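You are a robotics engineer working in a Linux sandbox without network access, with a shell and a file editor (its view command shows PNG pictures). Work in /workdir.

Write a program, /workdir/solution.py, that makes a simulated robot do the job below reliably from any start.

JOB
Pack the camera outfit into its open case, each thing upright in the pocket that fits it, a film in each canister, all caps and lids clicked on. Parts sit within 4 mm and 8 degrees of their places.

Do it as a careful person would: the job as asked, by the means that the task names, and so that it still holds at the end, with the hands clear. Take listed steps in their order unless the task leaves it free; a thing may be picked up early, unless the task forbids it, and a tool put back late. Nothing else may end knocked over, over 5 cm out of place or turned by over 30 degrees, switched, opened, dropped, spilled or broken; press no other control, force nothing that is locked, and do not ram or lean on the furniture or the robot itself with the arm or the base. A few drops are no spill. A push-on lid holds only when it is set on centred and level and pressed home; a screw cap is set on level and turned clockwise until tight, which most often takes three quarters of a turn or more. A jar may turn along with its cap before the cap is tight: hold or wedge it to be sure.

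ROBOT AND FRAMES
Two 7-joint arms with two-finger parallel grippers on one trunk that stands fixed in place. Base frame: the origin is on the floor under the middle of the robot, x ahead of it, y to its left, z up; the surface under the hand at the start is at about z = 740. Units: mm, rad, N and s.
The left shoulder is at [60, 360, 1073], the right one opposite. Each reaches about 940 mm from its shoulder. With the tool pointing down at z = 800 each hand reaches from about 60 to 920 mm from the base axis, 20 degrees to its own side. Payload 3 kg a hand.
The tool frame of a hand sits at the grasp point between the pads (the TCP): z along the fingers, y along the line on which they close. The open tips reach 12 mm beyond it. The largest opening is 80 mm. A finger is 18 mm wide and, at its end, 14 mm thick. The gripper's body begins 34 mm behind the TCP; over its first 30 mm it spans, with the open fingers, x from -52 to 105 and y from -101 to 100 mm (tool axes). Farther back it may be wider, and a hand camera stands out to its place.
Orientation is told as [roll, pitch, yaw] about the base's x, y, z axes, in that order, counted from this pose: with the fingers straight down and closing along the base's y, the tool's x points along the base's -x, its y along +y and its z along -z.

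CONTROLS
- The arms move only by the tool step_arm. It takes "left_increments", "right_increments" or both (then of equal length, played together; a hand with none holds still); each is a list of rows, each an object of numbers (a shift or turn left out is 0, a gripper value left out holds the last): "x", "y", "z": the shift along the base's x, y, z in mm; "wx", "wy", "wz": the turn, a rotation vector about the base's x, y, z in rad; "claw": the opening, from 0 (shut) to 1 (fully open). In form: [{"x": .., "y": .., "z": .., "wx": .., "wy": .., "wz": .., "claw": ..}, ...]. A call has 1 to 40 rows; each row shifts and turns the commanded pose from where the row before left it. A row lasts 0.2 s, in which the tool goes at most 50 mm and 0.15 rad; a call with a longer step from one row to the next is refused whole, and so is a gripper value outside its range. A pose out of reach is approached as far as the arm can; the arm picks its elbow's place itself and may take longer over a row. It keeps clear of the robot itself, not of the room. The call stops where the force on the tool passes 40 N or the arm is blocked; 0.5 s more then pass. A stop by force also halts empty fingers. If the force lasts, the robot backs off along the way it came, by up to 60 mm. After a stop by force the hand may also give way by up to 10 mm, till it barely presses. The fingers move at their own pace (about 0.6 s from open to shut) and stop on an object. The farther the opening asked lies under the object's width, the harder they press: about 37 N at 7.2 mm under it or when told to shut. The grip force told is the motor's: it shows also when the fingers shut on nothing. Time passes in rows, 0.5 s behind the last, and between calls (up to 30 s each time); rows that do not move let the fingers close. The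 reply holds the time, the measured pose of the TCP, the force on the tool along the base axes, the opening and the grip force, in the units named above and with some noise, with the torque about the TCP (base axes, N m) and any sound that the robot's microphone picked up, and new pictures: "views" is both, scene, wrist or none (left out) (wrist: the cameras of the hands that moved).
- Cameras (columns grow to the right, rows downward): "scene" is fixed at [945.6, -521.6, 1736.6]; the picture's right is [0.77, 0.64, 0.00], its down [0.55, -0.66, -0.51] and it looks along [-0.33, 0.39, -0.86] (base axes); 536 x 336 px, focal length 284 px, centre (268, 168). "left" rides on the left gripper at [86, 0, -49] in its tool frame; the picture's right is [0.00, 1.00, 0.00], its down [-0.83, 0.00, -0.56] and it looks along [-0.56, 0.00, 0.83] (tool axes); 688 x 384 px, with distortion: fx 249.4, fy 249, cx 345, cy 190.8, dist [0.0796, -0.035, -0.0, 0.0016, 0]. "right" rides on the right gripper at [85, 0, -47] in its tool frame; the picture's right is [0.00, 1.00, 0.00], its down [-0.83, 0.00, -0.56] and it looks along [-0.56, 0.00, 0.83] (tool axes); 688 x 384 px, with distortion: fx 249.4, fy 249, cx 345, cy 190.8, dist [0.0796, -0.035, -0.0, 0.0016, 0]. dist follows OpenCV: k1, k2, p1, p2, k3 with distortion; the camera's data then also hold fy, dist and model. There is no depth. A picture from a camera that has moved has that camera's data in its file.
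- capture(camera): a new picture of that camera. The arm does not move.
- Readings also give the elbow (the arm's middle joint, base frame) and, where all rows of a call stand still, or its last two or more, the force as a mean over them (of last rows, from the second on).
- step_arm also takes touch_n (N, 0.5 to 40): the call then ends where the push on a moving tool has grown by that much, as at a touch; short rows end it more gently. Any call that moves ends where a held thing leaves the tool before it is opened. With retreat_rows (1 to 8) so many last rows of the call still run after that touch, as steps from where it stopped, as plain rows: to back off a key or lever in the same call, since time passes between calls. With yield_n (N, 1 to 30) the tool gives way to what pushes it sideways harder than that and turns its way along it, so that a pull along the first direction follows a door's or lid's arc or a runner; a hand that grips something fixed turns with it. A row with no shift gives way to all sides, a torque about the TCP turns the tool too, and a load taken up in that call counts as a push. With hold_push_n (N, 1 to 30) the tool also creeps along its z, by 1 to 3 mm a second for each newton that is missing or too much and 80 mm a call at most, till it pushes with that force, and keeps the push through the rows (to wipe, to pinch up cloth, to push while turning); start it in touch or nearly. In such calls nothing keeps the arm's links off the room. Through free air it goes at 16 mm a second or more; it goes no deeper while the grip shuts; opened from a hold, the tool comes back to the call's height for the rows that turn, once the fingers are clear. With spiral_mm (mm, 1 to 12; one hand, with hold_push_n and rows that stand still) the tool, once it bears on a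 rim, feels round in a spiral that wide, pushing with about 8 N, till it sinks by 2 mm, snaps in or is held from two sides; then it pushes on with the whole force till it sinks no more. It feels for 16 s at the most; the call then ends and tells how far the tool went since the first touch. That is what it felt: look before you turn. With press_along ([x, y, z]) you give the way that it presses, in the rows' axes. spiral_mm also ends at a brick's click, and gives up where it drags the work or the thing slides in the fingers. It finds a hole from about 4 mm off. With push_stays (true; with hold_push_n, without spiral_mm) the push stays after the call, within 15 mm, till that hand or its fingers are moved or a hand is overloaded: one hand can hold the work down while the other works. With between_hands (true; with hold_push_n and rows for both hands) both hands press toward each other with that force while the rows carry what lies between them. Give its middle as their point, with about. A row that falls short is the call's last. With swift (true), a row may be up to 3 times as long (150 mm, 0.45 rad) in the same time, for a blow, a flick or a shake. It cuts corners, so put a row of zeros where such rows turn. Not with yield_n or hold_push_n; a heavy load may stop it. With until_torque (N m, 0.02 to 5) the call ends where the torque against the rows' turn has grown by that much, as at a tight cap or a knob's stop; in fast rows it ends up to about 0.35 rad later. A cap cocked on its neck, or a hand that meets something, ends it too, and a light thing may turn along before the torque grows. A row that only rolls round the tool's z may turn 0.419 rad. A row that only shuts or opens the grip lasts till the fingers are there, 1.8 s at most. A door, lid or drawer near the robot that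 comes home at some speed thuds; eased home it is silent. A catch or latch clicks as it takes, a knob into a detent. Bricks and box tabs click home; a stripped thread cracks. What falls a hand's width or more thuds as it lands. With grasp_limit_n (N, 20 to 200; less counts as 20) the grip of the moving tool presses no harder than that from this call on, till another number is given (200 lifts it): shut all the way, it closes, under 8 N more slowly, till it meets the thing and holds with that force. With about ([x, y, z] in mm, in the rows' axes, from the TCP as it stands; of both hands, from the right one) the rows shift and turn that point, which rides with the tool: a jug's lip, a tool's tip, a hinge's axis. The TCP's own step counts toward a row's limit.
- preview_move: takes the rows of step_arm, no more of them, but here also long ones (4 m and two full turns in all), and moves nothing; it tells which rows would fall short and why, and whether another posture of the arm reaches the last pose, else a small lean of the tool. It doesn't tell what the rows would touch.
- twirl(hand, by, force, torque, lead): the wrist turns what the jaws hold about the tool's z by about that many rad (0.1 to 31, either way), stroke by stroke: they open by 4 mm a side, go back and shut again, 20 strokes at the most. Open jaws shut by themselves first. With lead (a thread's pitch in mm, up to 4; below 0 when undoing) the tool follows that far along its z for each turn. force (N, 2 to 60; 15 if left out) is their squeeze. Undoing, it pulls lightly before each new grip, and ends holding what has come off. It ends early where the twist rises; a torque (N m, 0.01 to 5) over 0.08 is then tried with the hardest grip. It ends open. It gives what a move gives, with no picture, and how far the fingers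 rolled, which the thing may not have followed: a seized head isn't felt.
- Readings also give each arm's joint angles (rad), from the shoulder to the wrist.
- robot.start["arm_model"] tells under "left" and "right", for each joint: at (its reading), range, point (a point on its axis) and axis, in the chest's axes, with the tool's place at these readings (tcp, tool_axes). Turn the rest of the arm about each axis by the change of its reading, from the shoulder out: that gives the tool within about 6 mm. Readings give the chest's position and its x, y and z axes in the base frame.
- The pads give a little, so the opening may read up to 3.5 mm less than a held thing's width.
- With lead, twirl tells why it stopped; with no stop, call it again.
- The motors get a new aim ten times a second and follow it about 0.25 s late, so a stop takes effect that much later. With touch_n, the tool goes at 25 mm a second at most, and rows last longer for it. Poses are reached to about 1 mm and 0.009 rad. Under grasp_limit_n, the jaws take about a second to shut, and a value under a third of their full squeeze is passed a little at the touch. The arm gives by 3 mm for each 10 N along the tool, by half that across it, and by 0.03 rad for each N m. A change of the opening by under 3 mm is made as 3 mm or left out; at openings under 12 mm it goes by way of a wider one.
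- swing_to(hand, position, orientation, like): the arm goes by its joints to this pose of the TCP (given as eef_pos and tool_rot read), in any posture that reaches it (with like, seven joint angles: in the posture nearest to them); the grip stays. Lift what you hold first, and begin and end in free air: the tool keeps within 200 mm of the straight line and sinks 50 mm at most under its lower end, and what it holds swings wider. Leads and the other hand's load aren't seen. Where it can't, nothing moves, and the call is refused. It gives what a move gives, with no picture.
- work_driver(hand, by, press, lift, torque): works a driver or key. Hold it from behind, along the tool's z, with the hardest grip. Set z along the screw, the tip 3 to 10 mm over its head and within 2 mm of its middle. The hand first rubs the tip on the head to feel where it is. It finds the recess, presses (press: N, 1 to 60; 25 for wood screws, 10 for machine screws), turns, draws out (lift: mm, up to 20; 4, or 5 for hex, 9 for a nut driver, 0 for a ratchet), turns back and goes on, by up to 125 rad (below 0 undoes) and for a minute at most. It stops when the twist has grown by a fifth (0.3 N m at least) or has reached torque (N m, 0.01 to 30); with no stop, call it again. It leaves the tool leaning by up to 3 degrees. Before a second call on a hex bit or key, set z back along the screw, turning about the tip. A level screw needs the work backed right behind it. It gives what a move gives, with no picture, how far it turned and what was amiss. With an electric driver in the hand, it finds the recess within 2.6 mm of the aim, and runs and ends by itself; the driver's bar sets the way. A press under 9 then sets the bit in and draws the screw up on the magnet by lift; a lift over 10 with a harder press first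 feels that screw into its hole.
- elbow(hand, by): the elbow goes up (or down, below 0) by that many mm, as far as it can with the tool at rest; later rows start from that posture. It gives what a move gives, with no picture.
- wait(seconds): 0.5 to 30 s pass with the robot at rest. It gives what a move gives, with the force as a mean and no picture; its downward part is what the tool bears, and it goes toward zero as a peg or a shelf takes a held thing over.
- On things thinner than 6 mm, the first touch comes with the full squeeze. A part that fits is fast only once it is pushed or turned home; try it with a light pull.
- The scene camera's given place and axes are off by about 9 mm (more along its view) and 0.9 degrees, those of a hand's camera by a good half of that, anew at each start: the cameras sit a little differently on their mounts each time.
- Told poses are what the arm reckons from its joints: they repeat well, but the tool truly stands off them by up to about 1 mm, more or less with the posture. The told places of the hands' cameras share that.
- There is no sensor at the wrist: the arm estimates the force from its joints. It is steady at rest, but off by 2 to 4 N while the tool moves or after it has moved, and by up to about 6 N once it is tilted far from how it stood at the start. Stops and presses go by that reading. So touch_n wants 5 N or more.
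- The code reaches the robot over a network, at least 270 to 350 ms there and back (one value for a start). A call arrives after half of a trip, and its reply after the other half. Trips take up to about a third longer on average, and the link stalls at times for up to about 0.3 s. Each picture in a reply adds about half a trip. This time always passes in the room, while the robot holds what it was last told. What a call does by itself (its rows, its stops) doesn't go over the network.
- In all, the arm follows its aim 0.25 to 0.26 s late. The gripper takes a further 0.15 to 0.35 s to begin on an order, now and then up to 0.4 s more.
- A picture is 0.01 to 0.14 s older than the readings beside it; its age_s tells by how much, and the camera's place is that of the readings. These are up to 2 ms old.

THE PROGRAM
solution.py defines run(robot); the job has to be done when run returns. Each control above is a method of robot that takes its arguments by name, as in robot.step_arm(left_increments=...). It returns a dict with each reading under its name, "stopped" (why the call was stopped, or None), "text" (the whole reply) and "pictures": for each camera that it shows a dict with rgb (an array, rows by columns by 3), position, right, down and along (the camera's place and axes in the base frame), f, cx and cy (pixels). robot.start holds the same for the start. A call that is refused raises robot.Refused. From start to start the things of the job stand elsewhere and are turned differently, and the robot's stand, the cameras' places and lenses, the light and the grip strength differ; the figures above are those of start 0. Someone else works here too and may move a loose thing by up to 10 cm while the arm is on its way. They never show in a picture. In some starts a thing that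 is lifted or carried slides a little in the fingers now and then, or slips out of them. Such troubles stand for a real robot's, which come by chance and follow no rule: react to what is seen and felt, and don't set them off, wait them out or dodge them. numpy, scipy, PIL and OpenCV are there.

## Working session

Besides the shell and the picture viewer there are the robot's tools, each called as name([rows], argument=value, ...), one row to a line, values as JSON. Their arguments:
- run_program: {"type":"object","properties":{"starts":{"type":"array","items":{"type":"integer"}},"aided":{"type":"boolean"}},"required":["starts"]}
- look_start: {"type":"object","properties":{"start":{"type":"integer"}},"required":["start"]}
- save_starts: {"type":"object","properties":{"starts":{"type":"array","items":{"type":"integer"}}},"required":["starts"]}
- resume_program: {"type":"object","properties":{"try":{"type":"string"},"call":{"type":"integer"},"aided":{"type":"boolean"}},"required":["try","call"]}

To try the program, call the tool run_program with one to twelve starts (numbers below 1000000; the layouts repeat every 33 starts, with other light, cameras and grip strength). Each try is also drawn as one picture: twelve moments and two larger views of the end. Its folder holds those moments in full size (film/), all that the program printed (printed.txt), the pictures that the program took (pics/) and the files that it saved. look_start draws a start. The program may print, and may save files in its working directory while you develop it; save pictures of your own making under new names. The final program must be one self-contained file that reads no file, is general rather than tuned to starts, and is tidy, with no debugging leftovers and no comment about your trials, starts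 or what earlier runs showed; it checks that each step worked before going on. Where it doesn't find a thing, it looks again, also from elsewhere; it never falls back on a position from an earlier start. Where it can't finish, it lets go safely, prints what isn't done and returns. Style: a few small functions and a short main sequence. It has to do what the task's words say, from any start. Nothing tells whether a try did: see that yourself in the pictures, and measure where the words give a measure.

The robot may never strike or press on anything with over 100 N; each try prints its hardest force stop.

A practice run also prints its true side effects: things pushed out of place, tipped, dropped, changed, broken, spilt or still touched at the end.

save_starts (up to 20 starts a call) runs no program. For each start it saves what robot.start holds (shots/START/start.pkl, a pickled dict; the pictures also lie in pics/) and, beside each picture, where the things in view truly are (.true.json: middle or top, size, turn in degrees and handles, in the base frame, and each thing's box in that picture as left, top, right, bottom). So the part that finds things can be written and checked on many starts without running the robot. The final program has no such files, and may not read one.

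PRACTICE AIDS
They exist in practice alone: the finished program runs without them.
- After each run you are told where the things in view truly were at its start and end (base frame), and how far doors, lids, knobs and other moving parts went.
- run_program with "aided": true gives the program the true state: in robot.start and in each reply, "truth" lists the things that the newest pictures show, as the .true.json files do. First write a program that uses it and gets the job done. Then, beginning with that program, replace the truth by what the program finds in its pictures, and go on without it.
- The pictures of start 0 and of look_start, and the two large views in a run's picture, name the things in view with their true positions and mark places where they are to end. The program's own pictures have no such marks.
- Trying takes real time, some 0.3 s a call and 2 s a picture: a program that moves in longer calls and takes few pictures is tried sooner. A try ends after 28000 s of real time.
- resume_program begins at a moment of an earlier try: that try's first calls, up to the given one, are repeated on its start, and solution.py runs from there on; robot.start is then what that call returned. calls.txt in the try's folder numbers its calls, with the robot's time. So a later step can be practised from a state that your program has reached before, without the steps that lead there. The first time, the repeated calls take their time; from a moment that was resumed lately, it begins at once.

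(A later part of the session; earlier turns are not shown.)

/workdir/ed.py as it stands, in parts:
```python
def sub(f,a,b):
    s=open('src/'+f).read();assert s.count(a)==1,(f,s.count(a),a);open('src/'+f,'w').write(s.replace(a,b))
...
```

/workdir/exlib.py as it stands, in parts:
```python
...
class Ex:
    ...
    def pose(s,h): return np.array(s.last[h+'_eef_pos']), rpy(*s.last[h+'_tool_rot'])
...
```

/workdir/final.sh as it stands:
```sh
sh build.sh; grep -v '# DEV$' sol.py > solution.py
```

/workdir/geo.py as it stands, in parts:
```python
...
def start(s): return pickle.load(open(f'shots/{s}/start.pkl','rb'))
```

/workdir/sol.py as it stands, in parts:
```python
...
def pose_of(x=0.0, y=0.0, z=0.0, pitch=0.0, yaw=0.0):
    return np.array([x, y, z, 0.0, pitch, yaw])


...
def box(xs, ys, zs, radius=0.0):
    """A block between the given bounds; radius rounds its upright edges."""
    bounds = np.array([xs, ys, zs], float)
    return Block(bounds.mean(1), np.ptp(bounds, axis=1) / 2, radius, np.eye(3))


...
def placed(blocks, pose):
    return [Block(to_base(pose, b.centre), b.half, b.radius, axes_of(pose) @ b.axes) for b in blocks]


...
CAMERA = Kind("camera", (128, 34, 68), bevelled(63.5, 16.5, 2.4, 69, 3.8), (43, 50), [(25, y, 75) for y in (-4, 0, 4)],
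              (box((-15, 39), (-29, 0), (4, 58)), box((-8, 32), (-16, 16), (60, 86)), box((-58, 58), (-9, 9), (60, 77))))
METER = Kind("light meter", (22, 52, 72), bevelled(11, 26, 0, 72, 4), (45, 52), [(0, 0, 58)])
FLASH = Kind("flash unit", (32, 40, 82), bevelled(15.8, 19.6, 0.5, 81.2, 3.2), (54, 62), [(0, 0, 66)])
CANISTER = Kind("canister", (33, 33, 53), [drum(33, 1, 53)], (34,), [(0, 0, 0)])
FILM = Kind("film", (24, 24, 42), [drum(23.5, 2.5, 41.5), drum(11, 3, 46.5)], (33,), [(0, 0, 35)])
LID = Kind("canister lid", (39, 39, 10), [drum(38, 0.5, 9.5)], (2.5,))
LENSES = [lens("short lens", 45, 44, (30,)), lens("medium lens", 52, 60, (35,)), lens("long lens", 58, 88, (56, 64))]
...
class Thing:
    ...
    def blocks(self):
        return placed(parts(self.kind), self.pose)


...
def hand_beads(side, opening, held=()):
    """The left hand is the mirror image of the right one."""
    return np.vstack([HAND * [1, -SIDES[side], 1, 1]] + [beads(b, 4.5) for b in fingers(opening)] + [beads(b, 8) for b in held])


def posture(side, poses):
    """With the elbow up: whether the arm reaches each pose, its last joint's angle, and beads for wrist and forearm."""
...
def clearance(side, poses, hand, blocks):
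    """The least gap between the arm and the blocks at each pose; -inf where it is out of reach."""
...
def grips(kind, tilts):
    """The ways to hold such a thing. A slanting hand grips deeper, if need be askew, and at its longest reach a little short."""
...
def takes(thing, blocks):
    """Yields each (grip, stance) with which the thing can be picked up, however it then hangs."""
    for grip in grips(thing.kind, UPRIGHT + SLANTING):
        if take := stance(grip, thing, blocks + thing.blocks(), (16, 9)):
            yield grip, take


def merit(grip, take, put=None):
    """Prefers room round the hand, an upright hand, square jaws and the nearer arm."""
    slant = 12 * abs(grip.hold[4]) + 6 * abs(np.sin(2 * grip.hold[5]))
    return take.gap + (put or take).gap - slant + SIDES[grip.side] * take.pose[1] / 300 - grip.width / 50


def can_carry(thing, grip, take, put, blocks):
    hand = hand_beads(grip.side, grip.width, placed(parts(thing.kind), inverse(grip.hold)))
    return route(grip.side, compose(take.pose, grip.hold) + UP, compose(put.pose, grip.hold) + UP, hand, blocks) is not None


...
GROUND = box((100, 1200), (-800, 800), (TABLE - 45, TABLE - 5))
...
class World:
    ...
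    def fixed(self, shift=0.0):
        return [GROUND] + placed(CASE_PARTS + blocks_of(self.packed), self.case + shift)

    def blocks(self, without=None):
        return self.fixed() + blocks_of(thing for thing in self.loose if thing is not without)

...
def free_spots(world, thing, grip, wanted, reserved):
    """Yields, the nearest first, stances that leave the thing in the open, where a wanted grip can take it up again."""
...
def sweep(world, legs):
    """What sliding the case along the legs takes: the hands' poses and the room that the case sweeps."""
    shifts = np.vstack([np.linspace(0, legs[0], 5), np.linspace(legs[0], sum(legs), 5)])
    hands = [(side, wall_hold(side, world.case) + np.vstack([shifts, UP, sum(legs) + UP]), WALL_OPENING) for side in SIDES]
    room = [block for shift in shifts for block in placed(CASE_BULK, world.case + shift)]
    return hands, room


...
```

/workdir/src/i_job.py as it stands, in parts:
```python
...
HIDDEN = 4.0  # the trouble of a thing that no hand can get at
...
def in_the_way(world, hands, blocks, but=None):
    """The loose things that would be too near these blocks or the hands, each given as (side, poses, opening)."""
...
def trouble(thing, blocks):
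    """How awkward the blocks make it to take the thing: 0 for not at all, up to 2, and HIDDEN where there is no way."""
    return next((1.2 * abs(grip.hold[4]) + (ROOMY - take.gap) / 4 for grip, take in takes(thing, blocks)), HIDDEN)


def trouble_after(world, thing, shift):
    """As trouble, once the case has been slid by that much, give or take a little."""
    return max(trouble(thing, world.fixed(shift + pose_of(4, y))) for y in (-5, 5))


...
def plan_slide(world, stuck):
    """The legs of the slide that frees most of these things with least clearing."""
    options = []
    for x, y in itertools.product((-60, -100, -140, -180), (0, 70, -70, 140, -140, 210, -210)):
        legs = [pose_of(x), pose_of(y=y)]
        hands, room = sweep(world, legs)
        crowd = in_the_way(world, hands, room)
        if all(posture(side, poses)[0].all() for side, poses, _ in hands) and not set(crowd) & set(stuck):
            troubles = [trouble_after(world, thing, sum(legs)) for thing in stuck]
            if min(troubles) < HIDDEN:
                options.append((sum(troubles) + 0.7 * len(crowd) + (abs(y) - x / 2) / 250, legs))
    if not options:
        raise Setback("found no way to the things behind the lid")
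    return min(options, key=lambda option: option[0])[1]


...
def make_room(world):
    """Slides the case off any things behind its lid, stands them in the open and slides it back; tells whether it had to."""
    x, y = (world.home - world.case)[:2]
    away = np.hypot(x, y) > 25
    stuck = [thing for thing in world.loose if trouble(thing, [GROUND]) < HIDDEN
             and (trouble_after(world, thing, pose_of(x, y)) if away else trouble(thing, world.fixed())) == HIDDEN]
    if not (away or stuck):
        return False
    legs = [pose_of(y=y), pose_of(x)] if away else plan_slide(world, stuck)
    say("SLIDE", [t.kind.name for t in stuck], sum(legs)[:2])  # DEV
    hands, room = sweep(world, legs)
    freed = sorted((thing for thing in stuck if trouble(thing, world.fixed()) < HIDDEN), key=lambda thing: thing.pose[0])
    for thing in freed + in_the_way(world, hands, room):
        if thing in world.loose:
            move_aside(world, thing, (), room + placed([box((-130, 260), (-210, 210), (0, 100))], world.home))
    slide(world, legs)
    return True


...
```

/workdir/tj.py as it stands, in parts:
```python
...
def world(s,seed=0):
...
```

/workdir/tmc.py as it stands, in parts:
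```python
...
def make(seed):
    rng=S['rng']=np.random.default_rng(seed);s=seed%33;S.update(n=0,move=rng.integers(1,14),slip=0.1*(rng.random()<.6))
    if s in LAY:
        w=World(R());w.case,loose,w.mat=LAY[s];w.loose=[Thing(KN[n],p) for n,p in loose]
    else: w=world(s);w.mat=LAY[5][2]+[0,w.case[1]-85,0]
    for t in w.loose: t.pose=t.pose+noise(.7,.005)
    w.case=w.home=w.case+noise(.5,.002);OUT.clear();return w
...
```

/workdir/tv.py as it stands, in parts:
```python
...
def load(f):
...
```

View /workdir/view/h205.png

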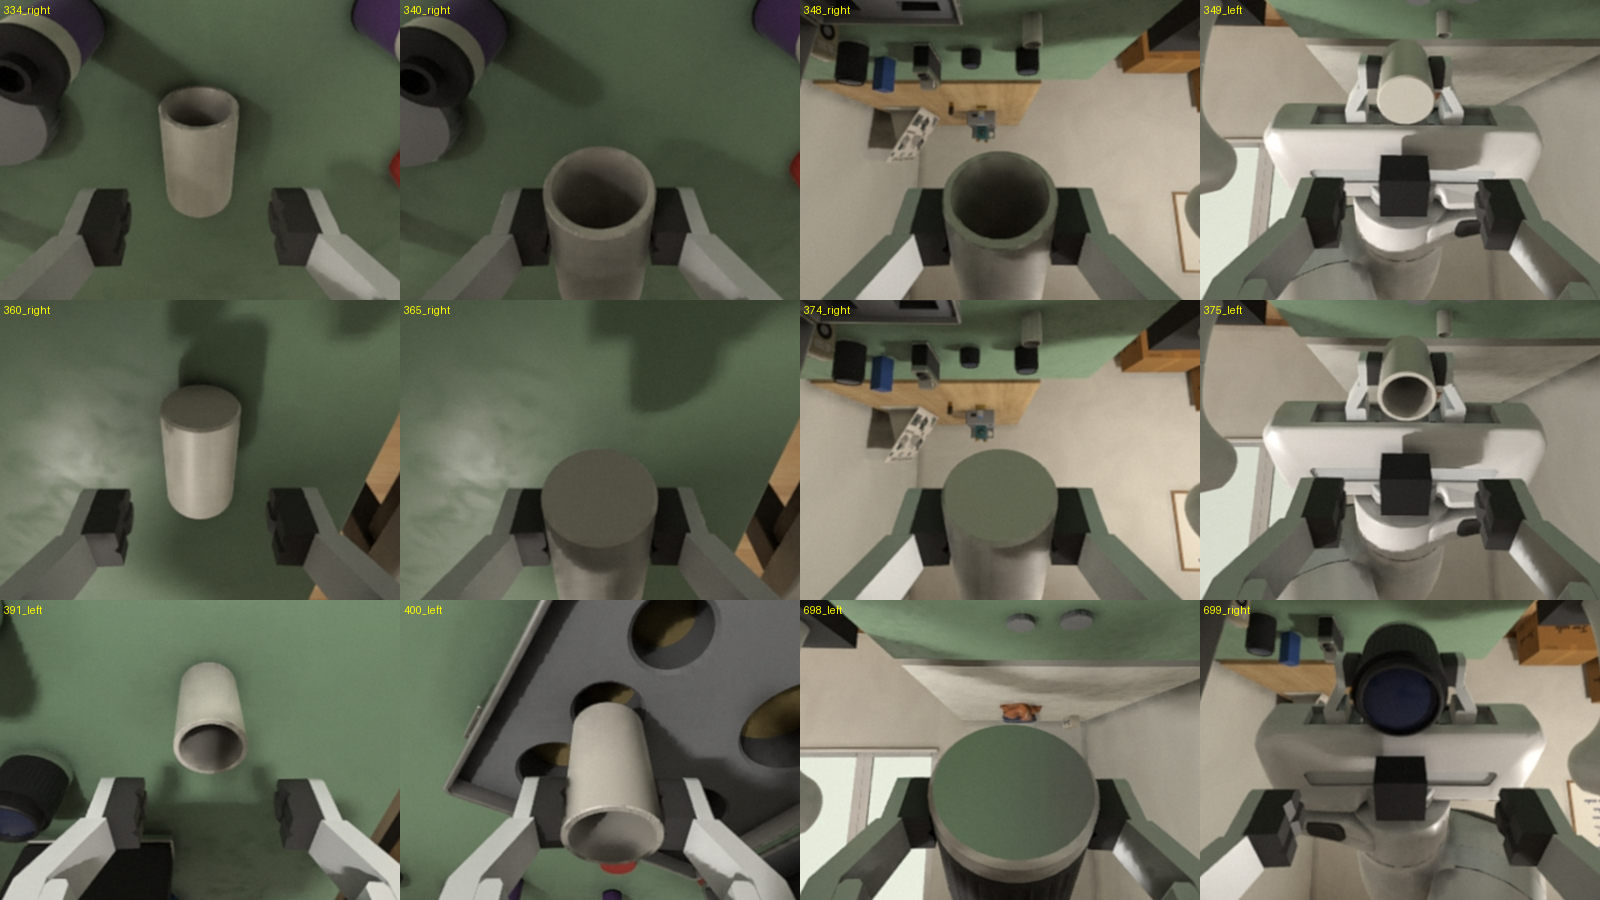

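```bash
cd /workdir && sleep 570; cat mc/a.out mc/b.out
```

```text
100 1 26s aside 2 slides 0 ok 
102 3 68s aside 9 slides 5 ok 
104 5 38s aside 7 slides 2 ok 
106 7 45s aside 7 slides 4 ok 
108 9 46s aside 5 slides 5 ok 
110 11 58s aside 8 slides 3 ok 
112 13 39s aside 7 slides 5 ok 
114 15 72s aside 15 slides 8 ok 
116 17 25s aside 5 slides 3 ok 
118 19 24s aside 3 slides 2 ok 
120 21 50s aside 10 slides 5 ok 
122 23 33s aside 7 slides 5 ok 
124 25 29s aside 4 slides 2 ok 
126 27 35s aside 8 slides 3 ok 
101 2 37s aside 4 slides 2 ok 
103 4 38s aside 3 slides 0 ok 
105 6 40s aside 6 slides 3 FAIL 2 far [('film', 901)] {'(moved film [ 948. -208.])': 1, 'found no way to move the film': 15}
107 8 24s aside 0 slides 0 ok 
109 10 38s aside 5 slides 2 ok 
111 12 43s aside 3 slides 2 ok 
113 14 61s aside 7 slides 5 ok 
115 16 57s aside 8 slides 4 ok 
117 18 21s aside 0 slides 0 ok 
119 20 35s aside 5 slides 2 ok 
121 22 53s aside 11 slides 4 ok 
123 24 34s aside 6 slides 4 ok 
125 26 48s aside 7 slides 4 ok 
127 28 30s aside 9 slides 4 ok 
129 30 31s aside 5 slides 2 ok 
```

```bash
cd /workdir && cat src/d_plan.py; sed -n 1,200p src/a_shapes.py | grep -n "Kind\|FALLEN\|upturned" 
```

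```text
# ---------------------------------------------------------------- reach, clearance and paths

SIDES = {"left": 1, "right": -1}
HAND = np.vstack([beads(block, size) for block, size in [
    (box((-21, 21), (-102, 102), (35, 49)), 7), (box((-28, 28), (-103, 103), (44, 102)), 18),  # palm
    (box((-10, 10), (40, 98), (104, 127)), 10), (box((-38, 38), (-92, -30), (112, 160)), 24),  # cable and its socket
    (box((29, 53), (-17, 17), (47, 84)), 7), (box((-115, -73), (-21, 21), (46, 88)), 21),  # block and camera
    (box((-80, -30), (-9, 9), (70, 98)), 9), (drum(92, 100, 290), 46)]])  # stalk and last link


def hand_beads(side, opening, held=()):
    """The left hand is the mirror image of the right one."""
    return np.vstack([HAND * [1, -SIDES[side], 1, 1]] + [beads(b, 4.5) for b in fingers(opening)] + [beads(b, 8) for b in held])


def posture(side, poses):
    """With the elbow up: whether the arm reaches each pose, its last joint's angle, and beads for wrist and forearm."""
    shoulder, axes = np.array([60, 360 * SIDES[side], 1073]), axes_of(poses)
    back, ahead = axes[..., 2], axes[..., 0]
    centre = poses[:, :3] + 207 * back
    inward = unit(shoulder - centre - back * ((shoulder - centre) * back).sum(1, keepdims=True))
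    wrist = centre + 88 * inward
    span, home = np.linalg.norm(shoulder - wrist, axis=1), unit(shoulder - wrist)
    lateral = unit(np.cross(home, [0, 0, 1]))
    bend = np.arccos(np.clip((span ** 2 + 47620) / (785.6 * span), -1, 1))[:, None] + 0.21
    forearm = home * np.cos(bend) + np.cross(lateral, home) * np.sin(bend)
    flex = np.arctan2((forearm * inward).sum(1), (forearm * back).sum(1))
    heading = np.arctan2(-home[:, 1], -home[:, 0]) - poses[:, 5]
    twist = np.arctan2((np.cross(inward, ahead) * back).sum(1), -(inward * ahead).sum(1))
    twist = -SIDES[side] * (heading + wrap(twist - heading))
    reached = (span < 717.5) & (span > 280) & (flex > -0.35) & (twist > -3.5) & (twist < 2.2 - np.abs(poses[:, 4]))
    bulge = unit(np.cross(back, inward)) * SIDES[side]
    links = [np.c_[wrist + f * forearm + b * bulge, np.full(len(poses), r)]
             for f, b, r in ((0, 0, 68), (0, 70, 72), (70, 75, 55), (140, 70, 55), (210, 0, 72), (280, 0, 72))]
    return reached, twist, np.stack(links, 1)


def clearance(side, poses, hand, blocks):
    """The least gap between the arm and the blocks at each pose; -inf where it is out of reach."""
    reached, _, links = posture(side, poses)
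    gaps = np.full(len(poses), -np.inf)
    if reached.any():
        poses, links = poses[reached], links[reached]
        points = np.concatenate([hand[:, :3] @ axes_of(poses).transpose(0, 2, 1) + poses[:, None, :3], links[..., :3]], 1)
        radii = np.r_[hand[:, 3], links[0, :, 3]]
        low, high = (points - radii[:, None]).min((0, 1)), (points + radii[:, None]).max((0, 1))
        middle, half = (low + high) / 2, (high - low) / 2
        near = [b for b in blocks if (np.abs(b.centre - middle) < np.abs(b.axes) @ b.half + half + 20).all()]
        gaps[reached] = (distance(points, near) - radii).min(1).clip(None, 20)
    return gaps


def length(shift):
    """How far the hand's parts move in such a change of pose."""
    return np.linalg.norm(shift[..., :3], axis=-1) + 110 * np.linalg.norm(shift[..., 3:], axis=-1)


def route(side, start, goal, hand, blocks):
    """Waypoints of a short, low and clear path from start to goal, or None."""
    ends = [start, goal] + [p + pose_of(x, 0, z) for p in (start, goal) for x in (0, -50) for z in (20, 45, 75, 115, 170, 250)]
    ends += [pose_of(480, 250 * SIDES[side], TABLE + 290, yaw=p[5]) for p in (start, goal)]
    ys = np.arange(min(start[1], goal[1]) - 140, max(start[1], goal[1]) + 180, 90)
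    vias = [np.r_[x, y, TABLE + z, p[3:]]
            for p, x, y, z in itertools.product((start, goal), range(420, 830, 100), ys, (130, 190, 290))]
    nodes = np.array(ends + vias)
    least = np.minimum(clearance(side, nodes[:2], hand, blocks), 2) - 1

    def clear(poses):
        margin = (least + 0.2 * length(poses[:, None] - nodes[:2])).min(1).clip(None, 14)
        return clearance(side, poses, hand, blocks) > margin

    keep = np.r_[True, True, clear(nodes[2:])]
    count, nodes = keep[:len(ends)].sum(), nodes[keep]
    height = (nodes[:, 2] + nodes[:, 2, None]) / 2 - TABLE
    cost = length(nodes - nodes[:, None]) * (1 + height / 400) + 30
    cost[count:, count:] = 0
    passed = set()
    for _ in range(1500):
        before = dijkstra(cost, indices=1, return_predecessors=True)[1]
        if before[0] < 0:
            return None
        path = [0]
        while path[-1] != 1:
            path.append(before[path[-1]])
        for a, b in set(zip(path, path[1:])) - passed:
            if clear(np.linspace(nodes[a], nodes[b], int(length(nodes[a] - nodes[b]) / 10) + 3)[1:-1]).all():
                passed.add((a, b))
            else:
                cost[a, b] = cost[b, a] = 0
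        if passed.issuperset(zip(path, path[1:])):
            return nodes[path[1:]]
    return None


115:class Kind:
122:    upright: "Kind" = None  # of a fallen thing: what it is once it stands again
133:    return Kind(name, (width, width, height), look, grips, [(0, 0, 3)])
137:    return Kind(name, (width, width, 12), [drum(width - 0.5, 0.6, 11.5)], (2.5,))
140:CAMERA = Kind("camera", (128, 34, 68), bevelled(63.5, 16.5, 2.4, 69, 3.8), (43, 50), [(25, y, 75) for y in (-4, 0, 4)],
142:METER = Kind("light meter", (22, 52, 72), bevelled(11, 26, 0, 72, 4), (45, 52), [(0, 0, 58)])
143:FLASH = Kind("flash unit", (32, 40, 82), bevelled(15.8, 19.6, 0.5, 81.2, 3.2), (54, 62), [(0, 0, 66)])
144:CANISTER = Kind("canister", (33, 33, 53), [drum(33, 1, 53)], (34,), [(0, 0, 0)])
145:FILM = Kind("film", (24, 24, 42), [drum(23.5, 2.5, 41.5), drum(11, 3, 46.5)], (33,), [(0, 0, 35)])
146:LID = Kind("canister lid", (39, 39, 10), [drum(38, 0.5, 9.5)], (2.5,))
186:    return Kind("fallen " + kind.name, (height, wide, thick), look, (max(thick / 2 - 9, 2.5),), pale, upright=kind)
189:def upturned(kind):
190:    return Kind("upturned " + kind.name, kind.size, kind.look, kind.grips, upright=kind)
193:FALLEN = [lying(kind, 0) for kind in (CANISTER, FILM, FLASH, METER, *LENSES)]
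194:FALLEN += [lying(kind, np.pi / 2) for kind in (FLASH, METER)]
```

```bash
cd /workdir && cat src/f_arm.py; cat tj.py
```

```text
# ---------------------------------------------------------------- the arms


class Arm:
    def __init__(self, robot, side):
        self.robot, self.side, self.mount, self.tint = robot, side, np.zeros(6), np.ones(3)
        self.kind, self.span = None, 0.0  # what it holds, and at which opening
        self.hold = None  # the hand's pose in the frame of the held thing
        self.aim, self.moves, self.clicked = pose_of(), 0, False
        self.rest = pose_of(490, 590 * SIDES[side], TABLE + 290)
        self.note(robot.start)
        self.clear = self.pose  # the last pose in free air, to which it retreats

    @property
    def held(self):
        return placed(parts(self.kind), inverse(self.hold)) if self.kind else []

    def beads(self):
        return hand_beads(self.side, self.width, self.held)

    def note(self, reply, disturbed=False):
        """Takes in a reply. The commanded pose is reckoned as a mean of the readings since it was last disturbed."""
        self.reply, self.width = reply, reply[f"{self.side}_width"]
        self.pose = np.r_[reply[f"{self.side}_eef_pos"], reply[f"{self.side}_tool_rot"]]
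        self.pose[5] = self.aim[5] + wrap(self.pose[5] - self.aim[5])
        self.moves = 1 if disturbed or reply["stopped"] or length(self.pose - self.aim) > 5 else self.moves + 1
        self.aim = self.aim + (self.pose - self.aim) / self.moves
        self.clicked |= "snap" in reply.get("text", "")
        if self.kind and ("left the tool" in reply["text"] or self.width < self.span / 2):
            self.slipped()

    def take(self, kind, hold):
        self.kind, self.hold, self.span = kind, hold.copy(), self.width

    def slipped(self):
        """The fingers shut on nothing, or catch the thing anew; it may then dangle from them by its whole diagonal."""
        kind, self.kind, self.clear = self.kind, None, self.pose
        self.jaws(0)
        if self.width > 3:
            diagonal = np.linalg.norm(kind.size)
            self.clear = self.pose + pose_of(z=diagonal - self.hold[2] + 15)
            self.take(kind, pose_of(z=diagonal, pitch=self.pose[4], yaw=self.hold[5]))
        raise Setback(f"the {kind.name} slipped")

    def rows(self, goal, count):
        poses, self.aim = np.linspace(self.aim, goal, count + 1), np.array(goal)
        turns = Rotation.from_matrix(axes_of(poses[1:]) @ axes_of(poses[:-1]).transpose(0, 2, 1)).as_rotvec()
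        return [dict(zip(("x", "y", "z", "wx", "wy", "wz"), row)) for row in np.c_[np.diff(poses[:, :3], axis=0), turns].tolist()]

    def step(self, rows, **options):
        self.note(self.robot.step_arm(**{f"{self.side}_increments": rows}, **options), "hold_push_n" in options)

    def move(self, goal, pace=None, **options):
        """Goes straight to the pose, by pace mm a row; tells whether it got there."""
        shift = goal - self.aim
        pace = pace or (20 if self.kind else 45)
        count = int(max(np.linalg.norm(shift[:3]) / pace, np.linalg.norm(shift[3:]) / (0.08 if self.kind else 0.14))) + 1
        for part in np.linspace(self.aim, goal, (count + 39) // 40 + 1)[1:]:
            self.step(self.rows(part, min(count, 40)), **options)
            if self.reply["stopped"]:
                return False
        return length(self.pose - goal) < 8

    def lower(self, height, force=7, pace=4):
        """Goes straight down to that height or till it pushes with that force; tells whether it got there."""
        return self.move(self.aim + pose_of(z=height - self.aim[2]), pace, touch_n=force)

    def settle(self, goal):
        """Works off the small error that friction leaves in the hand's place and turn."""
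        for _ in range(4):
            error = (goal - self.pose) * [1, 1, 0, 0.6, 0.6, 0.6]
            if length(error) > 0.65:
                self.move(self.aim + error - pose_of(z=0.5))

    def feel(self, spiral):
        """Pushes down lightly, feeling round in a spiral of that width if any."""
        self.step([{}] * 12, hold_push_n=10, press_along=[0, 0, -1], **({"spiral_mm": spiral} if spiral else {}))

    def press(self, height):
        """Presses slowly and firmly on what comes to rest at that height, and eases off. The arm gives like a spring."""
        beyond = height - 19
        self.lower(beyond, force=27, pace=1.5)
        say("pressed", round(self.pose[2] - height, 1))  # DEV
        if not self.reply["stopped"]:
            self.step([{"z": float(self.pose[2] - beyond)}])

    def retreat(self):
        if not any(length(self.pose - self.clear) < 6 or self.move(self.clear, pace=10) for _ in range(3)):
            self.clear = self.pose
            raise Setback(f"the {self.side} hand did not come clear")

    def raise_elbow(self):
        """Paths are planned with the elbow up, from where it strays over time."""
        shoulder = [60, 360 * SIDES[self.side], 1073]
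        lateral = unit(np.cross(to_base(self.pose, np.array([0, 0, 207])) - shoulder, [0, 0, 1]))
        if abs(np.subtract(self.reply[f"{self.side}_elbow"], shoulder) @ lateral) > 70:
            self.note(self.robot.elbow(hand=self.side, by=200))

    def reach(self, pose):
        """Goes straight to a pose in free air."""
        if not self.move(pose):
            raise Setback(f"the {self.side} hand did not get to {pose[:3].round()}")
        self.clear = pose

    def travel(self, goal, blocks):
        path = route(self.side, self.aim, goal, self.beads(), blocks)
        if path is None:
            raise Setback(f"the {self.side} hand has no way to {goal[:3].round()}")
        for pose in path:
            if length(pose - self.aim) > 120:
                self.raise_elbow()
            self.reach(pose)

    def jaws(self, opening):
        self.step([{"claw": opening / 80}])

    def nearby(self, pose, heights, hand, blocks):
        """The first roomy pose, if any, at these heights above the given one or a little nearer to the robot."""
        poses = np.array([pose + pose_of(x, 0, z) for z in heights for x in (0, -45)])
        return poses[clearance(self.side, poses, hand, blocks) > 8][:1]

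    def spread(self, opening, blocks):
        """Sets the jaws, having first moved to where nothing lies between or beside them."""
        half = max(self.width, opening) / 2 + 14
        hand = hand_beads(self.side, opening, [box((-9, 9), (-half, half), (-12, 7))])
        for pose in self.nearby(self.aim, (0, 15, 30, 60), hand, blocks):
            if length(pose - self.aim) > 1:
                self.travel(pose, blocks)
        self.jaws(opening)

    def look(self):
        return View(self.robot.capture(camera=self.side)["pictures"][self.side], self)

    def tour(self, poses, blocks):
        """Pictures from those of the poses that are in reach and clear."""
        views = []
        for pose in poses:
            if clearance(self.side, pose[None], self.beads(), blocks) > 8:
                self.travel(pose, blocks)
                views.append(self.look())
        return views

    def park(self, blocks):
        if length(self.pose - self.rest) > 10:
            self.travel(self.rest, blocks)

    def unwind(self, blocks, limit=1.3):
        """Work near the robot can wind the shoulder or the wrist round to its stop; at rest they swing back."""
        angles = np.abs(self.reply[f"{self.side}_joint angles"])
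        if max(angles[2], angles[4] - 0.5) > limit:
            self.park(blocks)
            self.note(self.robot.swing_to(hand=self.side, position=self.rest[:3].tolist(), orientation=[0, 0, 0],
                                          like=[0, 0, 0, 2.3, 0, 1, 0]))


import sol,sys,time,traceback
from tp import *
OUT=[]
sol.say=lambda *a:OUT.append(' '.join(map(str,a)));sol.mark=lambda *a:None
class R:
    def __init__(s):
        s.start={'text':'','stopped':None,'time_s':0}
        for h,y in(('left',520),('right',-520)): s.start.update({h+'_width':80,h+'_eef_pos':[340,y,1060],h+'_tool_rot':[0,0,0]})
def travel(self,goal,blocks):
    path=route(self.side,self.aim,goal,self.beads(),blocks)
    if path is None: raise Setback('no route %s %s %s'%(self.side,self.aim.round(2),goal.round(2)))
    self.aim=self.pose=goal.copy()
Arm.travel=travel;Arm.unwind=lambda *a:None;Arm.jaws=lambda s,o:setattr(s,'width',o)
def pick_up(w,t,g,take):
    a=w.use(g.side);a.spread(take.opening,w.blocks());a.travel(compose(take.pose,g.hold)+UP,w.blocks());w.loose.remove(t);a.kind,a.hold,a.width=t.kind,g.hold,g.width;return a
def set_down(w,a,put):
    a.travel(compose(put.pose,a.hold)+UP,w.blocks());w.loose.append(Thing(a.kind,put.pose));a.kind=None;a.width=put.opening
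def insert(w,a,seat,put):
    entry=compose(put.pose,a.hold)+UP;asides=np.array([entry+pose_of(x,0,z) for z in (45,25,10) for x in (0,-45)])
    for p in asides[clearance(a.side,asides,a.beads(),w.blocks())>8][:1]: a.travel(p,w.blocks())
    a.travel(entry,w.blocks());a.kind=None;a.width=put.opening;w.todo.remove(seat);w.packed.append(seat)
def slide(w,legs):
    for a in w.arms.values(): a.spread(20,w.blocks());a.travel(wall_hold(a.side,w.case)+UP,w.blocks());a.aim=a.pose=a.aim+sum(legs)
    w.case=w.case+sum(legs)
sol.pick_up,sol.set_down,sol.insert,sol.slide=pick_up,set_down,insert,slide
def world(s,seed=0):
    w=World(R());w.case,w.loose=layout(s);w.home=w.case;rng=np.random.default_rng(s+100*seed)
    w.mat=np.array([(x,y,740.) for x in range(230,1060,24) for y in range(-520,521,24)])
    for k in w.missing():
        while 1:
            p=pose_of(rng.uniform(400,900),w.case[1]-rng.uniform(100,550),740)
            if np.hypot(p[0]-60,p[1]+360)<860 and distance(p[None,:3]+[0,0,5],placed(CASE_BULK,w.case)+blocks_of(w.loose))[0]>62: break
        w.loose.append(Thing(k,p))
    return w
if __name__=='__main__':
  for s in map(int,sys.argv[2:]) if sys.argv[2:] else range(33):
    w=world(s);OUT.clear();t=time.time();err=''
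    try:
        n=0
        while w.todo and n<40: make_room(w) or fill(w,w.todo[0]);n+=1
    except Setback as e: err='FAIL %s'%e
    print(s,'%.0fs'%(time.time()-t),'aside',sum('ASIDE' in o for o in OUT),[o[6:] for o in OUT if 'SLIDE' in o],[o[5:] for o in OUT if 'PACK camera' in o],sum('ASIDE camera' in o for o in OUT),'left',len(w.todo),err,flush=True)
    if sys.argv[1]=='v': print('\n'.join(OUT))
```

```bash
cd /workdir && cat > treach.py <<'E'
import sol
from sol import *
K=[CAMERA,FLASH,METER,CANISTER,FILM,LID,*LENSES]
for sl in [(0.45,0.6,0.7,0.8),(0.9,),(1.0,),(1.1,),(1.2,)]:
    sol.SLANTING=sl;sol.UPRIGHT=()
    out=[]
    for k in K:
        best=0
        for d in range(850,990,4):
            t=Thing(k,pose_of(60+d,-360,740,yaw=0))
            if next(takes(t,[GROUND]),None): best=d
        out.append((k.name[:6],best))
    print(sl,out)
for tilt in (0.6,0.8,0.9,1.0,1.1,1.2,1.4):
  o=[]
  for z in (15,25,35,45,60,80):
    ds=np.arange(800,1000,2.);P=np.array([pose_of(60+d,-360,740+z,tilt,0) for d in ds])
    r=posture('right',P);c=clearance('right',P,hand_beads('right',40),[GROUND])
    o.append((z,ds[r[0]].max() if r[0].any() else 0,round(c[r[0]].max()) if r[0].any() else 0))
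  print(tilt,o)
E
OMP_NUM_THREADS=1 python3 treach.py; python3 - <<'E'
import pickle
s=pickle.load(open('/workdir/shots/0/start.pkl','rb'))
m=s['arm_model']['right']
for j in (m['joints'] if isinstance(m,dict) and 'joints' in m else m): print(j)
E
```

```text
(0.45, 0.6, 0.7, 0.8) [('camera', 0), ('flash ', 906), ('light ', 902), ('canist', 898), ('film', 898), ('canist', 886), ('short ', 898), ('medium', 898), ('long l', 906)]
(0.9,) [('camera', 0), ('flash ', 906), ('light ', 906), ('canist', 898), ('film', 898), ('canist', 886), ('short ', 898), ('medium', 898), ('long l', 906)]
(1.0,) [('camera', 0), ('flash ', 906), ('light ', 902), ('canist', 894), ('film', 894), ('canist', 850), ('short ', 894), ('medium', 894), ('long l', 906)]
(1.1,) [('camera', 0), ('flash ', 906), ('light ', 874), ('canist', 862), ('film', 862), ('canist', 0), ('short ', 0), ('medium', 862), ('long l', 906)]
(1.2,) [('camera', 0), ('flash ', 854), ('light ', 0), ('canist', 0), ('film', 0), ('canist', 0), ('short ', 0), ('medium', 0), ('long l', 906)]
0.6 [(15, 0, 0), (25, 0, 0), (35, 0, 0), (45, 0, 0), (60, 0, 0), (80, 0, 0)]
0.8 [(15, 0, 0), (25, 0, 0), (35, 0, 0), (45, 0, 0), (60, 0, 0), (80, 0, 0)]
0.9 [(15, 0, 0), (25, 0, 0), (35, 0, 0), (45, 0, 0), (60, 0, 0), (80, 0, 0)]
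1.0 [(15, 0, 0), (25, 0, 0), (35, 0, 0), (45, 0, 0), (60, 0, 0), (80, 0, 0)]
1.1 [(15, 0, 0), (25, 0, 0), (35, 0, 0), (45, 0, 0), (60, 0, 0), (80, 0, 0)]
1.2 [(15, 0, 0), (25, 0, 0), (35, 0, 0), (45, 0, 0), (60, 0, 0), (80, 0, 0)]
1.4 [(15, 0, 0), (25, 0, 0), (35, 0, 0), (45, 0, 0), (60, 0, 0), (80, 0, 0)]
at
range
point
axis
slides
tcp
tool_axes
```

```bash
cd /workdir && sleep 575; cat mc/a.out mc/b.out | grep -v "ok $"; cat mc/a.out mc/b.out | wc -l
```

```text
144 12 32s aside 4 slides 2 FAIL 9 far [] {'(moved canister [ 683. -347.])': 1, '(slip film [ 566. -345.])': 1, '(slip short lens [779. 226.])': 1, 'found no way to the things behind the lid': 7}
105 6 40s aside 6 slides 3 FAIL 2 far [('film', 901)] {'(moved film [ 948. -208.])': 1, 'found no way to move the film': 15}
139 7 47s aside 6 slides 6 FAIL 2 far [('long lens', 923)] {'(slip fallen canister [411. 128.])': 1, '(moved long lens [972. 214.])': 1, 'found no way to move the long lens': 15}
143 11 37s aside 6 slides 2 FAIL 3 far [('canister', 937)] {'(moved canister [956. -86.])': 1, 'found no way to move the canister': 14}
149 17 37s aside 9 slides 3 FAIL 2 far [('short lens', 927)] {'(moved short lens [974. 205.])': 1, 'found no way to move the short lens': 15, '(slip fallen long lens [695. 403.])': 1, '(slip camera [652. 294.])': 1, '(slip large lens cap [ 351. -520.])': 1}
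60
```

```bash
cd /workdir && sleep 575; cat mc/a.out mc/b.out | wc -l
```

```text
86
```

```bash
cd /workdir && sleep 300; cat mc/a.out mc/b.out | grep -v "ok $"; cat mc/a.out mc/b.out | wc -l
```

```text
144 12 32s aside 4 slides 2 FAIL 9 far [] {'(moved canister [ 683. -347.])': 1, '(slip film [ 566. -345.])': 1, '(slip short lens [779. 226.])': 1, 'found no way to the things behind the lid': 7}
168 3 62s aside 7 slides 9 FAIL 18 far [] {'(slip short lens [445. -24.])': 1, '(moved light meter [794.  71.])': 1, 'found no way to move the light meter': 6}
180 15 44s aside 9 slides 5 FAIL 2 far [('film', 905)] {'(moved film [ 948. -189.])': 1, 'found no way to move the film': 15}
105 6 40s aside 6 slides 3 FAIL 2 far [('film', 901)] {'(moved film [ 948. -208.])': 1, 'found no way to move the film': 15}
139 7 47s aside 6 slides 6 FAIL 2 far [('long lens', 923)] {'(slip fallen canister [411. 128.])': 1, '(moved long lens [972. 214.])': 1, 'found no way to move the long lens': 15}
143 11 37s aside 6 slides 2 FAIL 3 far [('canister', 937)] {'(moved canister [956. -86.])': 1, 'found no way to move the canister': 14}
149 17 37s aside 9 slides 3 FAIL 2 far [('short lens', 927)] {'(moved short lens [974. 205.])': 1, 'found no way to move the short lens': 15, '(slip fallen long lens [695. 403.])': 1, '(slip camera [652. 294.])': 1, '(slip large lens cap [ 351. -520.])': 1}
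165 0 48s aside 7 slides 6 FAIL 12 far [('fallen canister', 947)] {'(slip fallen light meter [897. 197.])': 1, '(slip medium lens cap [ 586. -268.])': 1, '(moved canister [ 766. -412.])': 1, '(slip canister lid [ 674. -460.])': 1, '(slip canister lid [ 455. -396.])': 1, '(slip fallen canister [1007. -353.])': 1, 'found no way to move the fallen canister': 7}
185 20 33s aside 5 slides 3 FAIL 1 far [('small lens cap', 910)] {'(moved small lens cap [ 955. -195.])': 1, 'found no way to move the small lens cap': 15}
100
```

```bash
cd /workdir && cat mc/144.txt | tail -22; echo; echo ------; cat mc/168.txt; python3 - <<'E'
import pickle
for s in (144,168):
    c,h,l,p,a=pickle.load(open(f'mc/{s}.pkl','rb'))
    print('\n',s,c.round(2),h.round(2),[(n,q[:2].round().tolist()) for n,q in l])
E
```

```text
PACK film [ 768. -341.] right [45.  0.  0.  0.] 6.0 5.1
PACK canister lid [ 804. -421.] right [14.5  0.   0.   0. ] 6.0 6.0
PACK canister [ 547. -244.] right [46.  0.  0.  0.] 6.0 6.0
PACK film [ 642. -329.] right [45.  0.  0.  0.] 6.0 5.1
PACK canister lid [ 398. -206.] right [14.5  0.   0.   0. ] 6.0 6.0
PACK short lens [788. 285.] left [42.  0.  0.  0.] 6.0 6.0
SB (slip short lens [779. 226.])
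SETBACK (slip short lens [779. 226.])
SB found no way to the things behind the lid
SETBACK found no way to the things behind the lid
SB found no way to the things behind the lid
SETBACK found no way to the things behind the lid
SB found no way to the things behind the lid
SETBACK found no way to the things behind the lid
SB found no way to the things behind the lid
SETBACK found no way to the things behind the lid
SB found no way to the things behind the lid
SETBACK found no way to the things behind the lid
SB found no way to the things behind the lid
SETBACK found no way to the things behind the lid
SB found no way to the things behind the lid
SETBACK found no way to the things behind the lid
------
SLIDE ['light meter', 'long lens'] [-100. -140.]
ASIDE short lens [ 436. -100.] [348. -88.] right 0.0 6.0
SB (slip short lens [445. -24.])
SETBACK (slip short lens [445. -24.])
SLIDE ['light meter', 'long lens'] [-100. -140.]
ASIDE canister [ 459. -226.] [ 348. -112.] right 0.0 6.0
ASIDE film [ 534. -274.] [ 468. -400.] right 0.0 6.0
ASIDE canister lid [ 536. -351.] [ 540. -400.] right 0.0 6.0
ASIDE short lens [445. -24.] [348. -16.] right 0.0 6.0
SLIDE ['light meter', 'long lens', 'canister'] [100.15 140.49]
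ASIDE light meter [857.  98.] [780. 248.] left -0.3 6.0
SB (moved light meter [794.  71.])
SETBACK (moved light meter [794.  71.])
SLIDE ['long lens', 'canister', 'light meter'] [100.15 140.49]
ASIDE long lens [872. 214.] [804. 272.] left 0.15 6.0
SB found no way to move the light meter
SETBACK found no way to move the light meter
SLIDE ['canister', 'light meter'] [100.15 140.49]
SB found no way to move the light meter
SETBACK found no way to move the light meter
SLIDE ['canister', 'light meter'] [100.15 140.49]
SB found no way to move the light meter
SETBACK found no way to move the light meter
SLIDE ['canister', 'light meter'] [100.15 140.49]
SB found no way to move the light meter
SETBACK found no way to move the light meter
SLIDE ['canister', 'light meter'] [100.15 140.49]
SB found no way to move the light meter
SETBACK found no way to move the light meter
SLIDE ['canister', 'light meter'] [100.15 140.49]
SB found no way to move the light meter
SETBACK found no way to move the light meter
 144 [657.61  33.5  740.09   0.     0.     0.  ] [655.85  35.28 740.09   0.     0.     0.  ] [('light meter', [667.0, 333.0]), ('medium lens cap', [659.0, -209.0]), ('large lens cap', [564.0, -438.0]), ('medium lens', [645.0, 475.0]), ('small lens cap', [448.0, -342.0]), ('camera', [815.0, 453.0]), ('flash unit', [446.0, 348.0]), ('long lens', [733.0, 539.0]), ('short lens', [779.0, 226.0])]

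 168 [ 554.4  -155.65  740.      0.      0.     -0.  ] [654.55 -15.16 740.     0.     0.     0.  ] [('camera', [726.0, 352.0]), ('flash unit', [859.0, 357.0]), ('medium lens', [618.0, 236.0]), ('film', [670.0, -368.0]), ('canister', [829.0, -226.0]), ('canister', [854.0, -283.0]), ('film', [788.0, -419.0]), ('small lens cap', [719.0, -432.0]), ('medium lens cap', [712.0, -284.0]), ('large lens cap', [385.0, -276.0]), ('canister lid', [769.0, -545.0]), ('canister lid', [401.0, -553.0]), ('canister', [348.0, -111.0]), ('film', [465.0, -400.0]), ('canister lid', [541.0, -400.0]), ('short lens', [350.0, -17.0]), ('light meter', [794.0, 71.0]), ('long lens', [804.0, 272.0])]
```

```bash
cd /workdir && cat > tmc2.py <<'E'
from tmc import *
def load(seed):
    w=make(seed);c,h,l,p,a=pickle.load(open(f'mc/{seed}.pkl','rb'))
    w.case,w.home,w.loose=c,h,[Thing(KN[n],q) for n,q in l]
    for n,q in p:
        s=next(s for s in w.todo if s.kind.name==n and np.allclose(s.pose,q));w.todo.remove(s);w.packed.append(s)
    S.update(move=-1,slip=0)
    return w
if __name__=='__main__':
    w=load(int(sys.argv[1]));t=[t for t in w.loose if t.kind.name==sys.argv[2]][-1];print(t.pose)
    x,y=(w.home-w.case)[:2];legs=[pose_of(y=y),pose_of(x)];hands,room=sweep(w,legs);res=room+placed([box((-130,260),(-210,210),(0,100))],w.home)
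    for g,k in takes(t,w.fixed()): print('fixed',g.side,g.hold.round(2),k.gap)
    for g,k in sorted(takes(t,w.blocks(t)),key=lambda way:-merit(*way)):
        sp=list(itertools.islice(free_spots(w,t,g,list(grips(t.kind,[0])),res),5))
        print('all',g.side,g.hold.round(2),k.gap,len(sp),[can_carry(t,g,k,p,w.blocks(t)) for p in sp])
E
OMP_NUM_THREADS=1 python3 tmc2.py 168 "light meter"
```

```text
[794.43  71.36 740.     0.     0.     2.09]
```

```bash
cd /workdir && python3 - <<'E'
from ed import *
sub('i_job.py','''    away = np.hypot(x, y) > 25
    stuck = [thing for thing in world.loose if trouble(thing, [GROUND]) < HIDDEN
             and (trouble_after(world, thing, pose_of(x, y)) if away else trouble(thing, world.fixed())) == HIDDEN]
    if not (away or stuck):
        return False
    legs = [pose_of(y=y), pose_of(x)] if away else plan_slide(world, stuck)
    say("SLIDE", [t.kind.name for t in stuck], sum(legs)[:2])  # DEV
    hands, room = sweep(world, legs)
    freed = sorted((thing for thing in stuck if trouble(thing, world.fixed()) < HIDDEN), key=lambda thing: thing.pose[0])
    for thing in freed + in_the_way(world, hands, room):
''','''    away, back = np.hypot(x, y) > 25, [pose_of(y=y), pose_of(x)]
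    hidden = [thing for thing in world.loose if trouble(thing, world.fixed()) == HIDDEN]
    needed = in_the_way(world, *sweep(world, back)) if away else world.loose
    stuck = [thing for thing in hidden if thing in needed and trouble(thing, [GROUND]) < HIDDEN]
    if not (away or stuck):
        return False
    legs = plan_slide(world, stuck) if stuck else back
    say("SLIDE", [t.kind.name for t in stuck], sum(legs)[:2])  # DEV
    hands, room = sweep(world, legs)
    freed = [thing for thing in world.loose if away and thing not in hidden and trouble_after(world, thing, sum(back)) == HIDDEN]
    for thing in sorted(freed, key=lambda thing: thing.pose[0]) + in_the_way(world, hands, room):
''')
sub('i_job.py','''itertools.product((-60, -100, -140, -180), (0, 70''','''itertools.product((-60, -100, -140, -180, 0), (0, 70''')
sub('i_job.py','''        if all(posture(side, poses)[0].all() for side, poses, _ in hands) and not set(crowd) & set(stuck):
''','''        in_reach = world.case[0] + x > 420 and all(posture(side, poses)[0].all() for side, poses, _ in hands)
        if in_reach and not set(crowd) & set(stuck):
''')
sub('i_job.py','(abs(y) - x / 2) / 250','(abs(y) + abs(x + 60) / 2) / 250')
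E
sh build.sh; (OMP_NUM_THREADS=1 python3 tmc.py v 144 | grep -v SETBACK | cut -c1-110 | tail -22 > o1.txt &  OMP_NUM_THREADS=1 python3 tmc.py v 168 | grep -v SETBACK | cut -c1-110 | head -34 > o2.txt; wait); cat o1.txt o2.txt
```

```text
PACK canister lid [ 666. -498.] right [14.5  0.   0.   0. ] 6.0 6.0
PACK canister [ 732. -272.] right [46.  0.  0.  0.] 6.0 6.0
PACK film [ 768. -341.] right [45.  0.  0.  0.] 6.0 5.1
PACK canister lid [ 804. -421.] right [14.5  0.   0.   0. ] 6.0 6.0
PACK canister [ 547. -244.] right [46.  0.  0.  0.] 6.0 6.0
PACK film [ 642. -329.] right [45.  0.  0.  0.] 6.0 5.1
PACK canister lid [ 398. -206.] right [14.5  0.   0.   0. ] 6.0 6.0
PACK short lens [788. 285.] left [42.  0.  0.  0.] 6.0 6.0
SB (slip short lens [779. 226.])
SLIDE ['short lens'] [  0. -70.]
ASIDE medium lens cap [ 659. -209.] [ 660. -300.] right 0.0 6.0
SLIDE [] [-4.97 72.14]
ASIDE short lens [779. 226.] [780. 324.] left 0.0 6.0
PACK short lens [779. 322.] left [42.  0.  0.  0.] 6.0 6.0
PACK small lens cap [ 448. -342.] right [14.5  0.   0.   0. ] 6.0 4.5
PACK medium lens [645. 475.] left [47.  0.  0.  0.] 6.0 6.0
PACK medium lens cap [ 659. -298.] right [14.5  0.   0.   0. ] 6.0 4.5
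PACK long lens [733. 539.] left [68.  0.  0.  0.] 6.0 6.0
PACK large lens cap [ 564. -438.] right [14.5  0.   0.   0. ] 6.0 4.5
PACK camera [815. 453.] left [55.    0.    0.    3.14] 4.0 6.0
PACK flash unit [446. 348.] left [66.    0.    0.    1.57] 6.0 6.0
PACK light meter [667. 333.] left [57.  0.  0.  0.] 6.0 6.0
168 3 70s aside 13 slides 7 ok 
SLIDE ['light meter', 'long lens'] [-100. -140.]
ASIDE short lens [ 436. -100.] [348. -88.] right 0.0 6.0
SB (slip short lens [445. -24.])
SLIDE ['light meter', 'long lens'] [-100. -140.]
ASIDE canister [ 459. -226.] [ 348. -112.] right 0.0 6.0
ASIDE film [ 534. -274.] [ 468. -400.] right 0.0 6.0
ASIDE canister lid [ 536. -351.] [ 540. -400.] right 0.0 6.0
ASIDE short lens [445. -24.] [348. -16.] right 0.0 6.0
SLIDE [] [100.15 140.49]
ASIDE light meter [857.  98.] [780. 248.] left -0.3 6.0
SB (moved light meter [794.  71.])
SLIDE ['light meter'] [  0. -70.]
ASIDE long lens [872. 214.] [804. 272.] left 0.15 6.0
ASIDE film [ 670. -368.] [ 636. -472.] right -0.3 5.2
ASIDE film [ 465. -400.] [ 420. -448.] right 0.0 6.0
ASIDE canister lid [ 541. -400.] [ 540. -472.] right 0.0 6.0
SLIDE [] [ 99.43 207.67]
ASIDE light meter [794.  71.] [564. 296.] left 0.0 6.0
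SLIDE ['canister'] [-60.   0.]
SLIDE [] [61.04  2.07]
ASIDE canister [ 854. -283.] [ 660. -352.] right 0.3 6.0
ASIDE canister [ 829. -226.] [ 588. -304.] right 0.6 6.0
PACK canister [ 658. -352.] right [46.  0.  0.  0.] 6.0 6.0
PACK film [ 635. -473.] right [45.  0.  0.  0.] 6.0 5.1
PACK canister lid [ 401. -553.] right [14.5  0.   0.   0. ] 6.0 6.0
PACK canister [ 588. -305.] right [46.  0.  0.  0.] 6.0 6.0
PACK film [ 422. -449.] right [45.  0.  0.  0.] 6.0 5.1
PACK canister lid [ 769. -545.] right [14.5  0.   0.   0. ] 6.0 6.0
PACK canister [ 348. -111.] right [46.  0.  0.  0.] 6.0 6.0
PACK film [ 788. -419.] right [45.  0.  0.  0.] 6.0 5.1
PACK canister lid [ 539. -471.] right [14.5  0.   0.   0. ] 6.0 6.0
PACK short lens [350. -17.] right [42.  0.  0.  0.] 6.0 6.0
PACK small lens cap [ 719. -432.] right [14.5  0.   0.   0. ] 6.0 4.5
```

```bash
cd /workdir && rm -rf src_v8 && cp -r src src_v8 && sh final.sh && wc solution.py && diff solution.py runs/029_start197/solution.py | head -80; (OMP_NUM_THREADS=1 nohup nice python3 tmc.py q $(seq 200 2 298) > mc/a.out 2>&1 &) ; (OMP_NUM_THREADS=1 nohup nice python3 tmc.py q $(seq 201 2 299) > mc/b.out 2>&1 &) ; sleep 5
```

```text
 1412  8631 67120 solution.py
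1153,1154c1153,1155
<     crowd, room = hindrance(world, thing)
<     if not (patience and crowd):
---
>     crowds = [in_the_way(world, [(grip.side, compose(take.pose, grip.hold) + UP * [[0], [0.5], [1]], take.opening)], [], thing)
>               for grip, take in takes(thing, world.fixed())]
>     if not patience or not any(crowds):
1156c1157
<     for other in crowd:
---
>     for other in min(filter(None, crowds), key=len):
1158c1159
<             move_aside(world, other, (), [*reserved, *room], patience - 1)
---
>             move_aside(world, other, (), [*reserved, *placed([drum(200, 0, 100)], thing.pose)], patience - 1)
1162,1172d1162
< def hindrance(world, thing):
<     """The fewest neighbours that bar a way of taking the thing, and the room that the arm needs for that way."""
<     options = []
<     for grip, take in takes(thing, world.fixed()):
<         poses = compose(take.pose, grip.hold) + UP * [[0], [0.5], [1]]
<         if crowd := in_the_way(world, [(grip.side, poses, take.opening)], [], thing):
<             links = [Block(link[:3], np.full(3, link[3]), link[3], np.eye(3)) for link in posture(grip.side, poses)[2][0]]
<             options.append((crowd, links + placed([drum(200, -12, 160), drum(92, 100, 290)], poses[0])))
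<     return min(options, key=lambda option: len(option[0]), default=([], []))
< 
< 
1207c1197
<     for x, y in itertools.product((-60, -100, -140, -180, 0), (0, 70, -70, 140, -140, 210, -210)):
---
>     for x, y in itertools.product((-60, -100, -140, -180), (0, 70, -70, 140, -140, 210, -210)):
1211,1212c1201
<         in_reach = world.case[0] + x > 420 and all(posture(side, poses)[0].all() for side, poses, _ in hands)
<         if in_reach and not set(crowd) & set(stuck):
---
>         if all(posture(side, poses)[0].all() for side, poses, _ in hands) and not set(crowd) & set(stuck):
1215c1204
<                 options.append((sum(troubles) + 0.7 * len(crowd) + (abs(y) + abs(x + 60) / 2) / 250, legs))
---
>                 options.append((sum(troubles) + 0.7 * len(crowd) + (abs(y) - x / 2) / 250, legs))
1259,1262c1248,1250
<     away, back = np.hypot(x, y) > 25, [pose_of(y=y), pose_of(x)]
<     hidden = [thing for thing in world.loose if trouble(thing, world.fixed()) == HIDDEN]
<     needed = in_the_way(world, *sweep(world, back)) if away else world.loose
<     stuck = [thing for thing in hidden if thing in needed and trouble(thing, [GROUND]) < HIDDEN]
---
>     away = np.hypot(x, y) > 25
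>     stuck = [thing for thing in world.loose if trouble(thing, [GROUND]) < HIDDEN
>              and (trouble_after(world, thing, pose_of(x, y)) if away else trouble(thing, world.fixed())) == HIDDEN]
1265c1253
<     legs = plan_slide(world, stuck) if stuck else back
---
>     legs = [pose_of(y=y), pose_of(x)] if away else plan_slide(world, stuck)
1267,1268c1255,1256
<     freed = [thing for thing in world.loose if away and thing not in hidden and trouble_after(world, thing, sum(back)) == HIDDEN]
<     for thing in sorted(freed, key=lambda thing: thing.pose[0]) + in_the_way(world, hands, room):
---
>     freed = sorted((thing for thing in stuck if trouble(thing, world.fixed()) < HIDDEN), key=lambda thing: thing.pose[0])
>     for thing in freed + in_the_way(world, hands, room):
```

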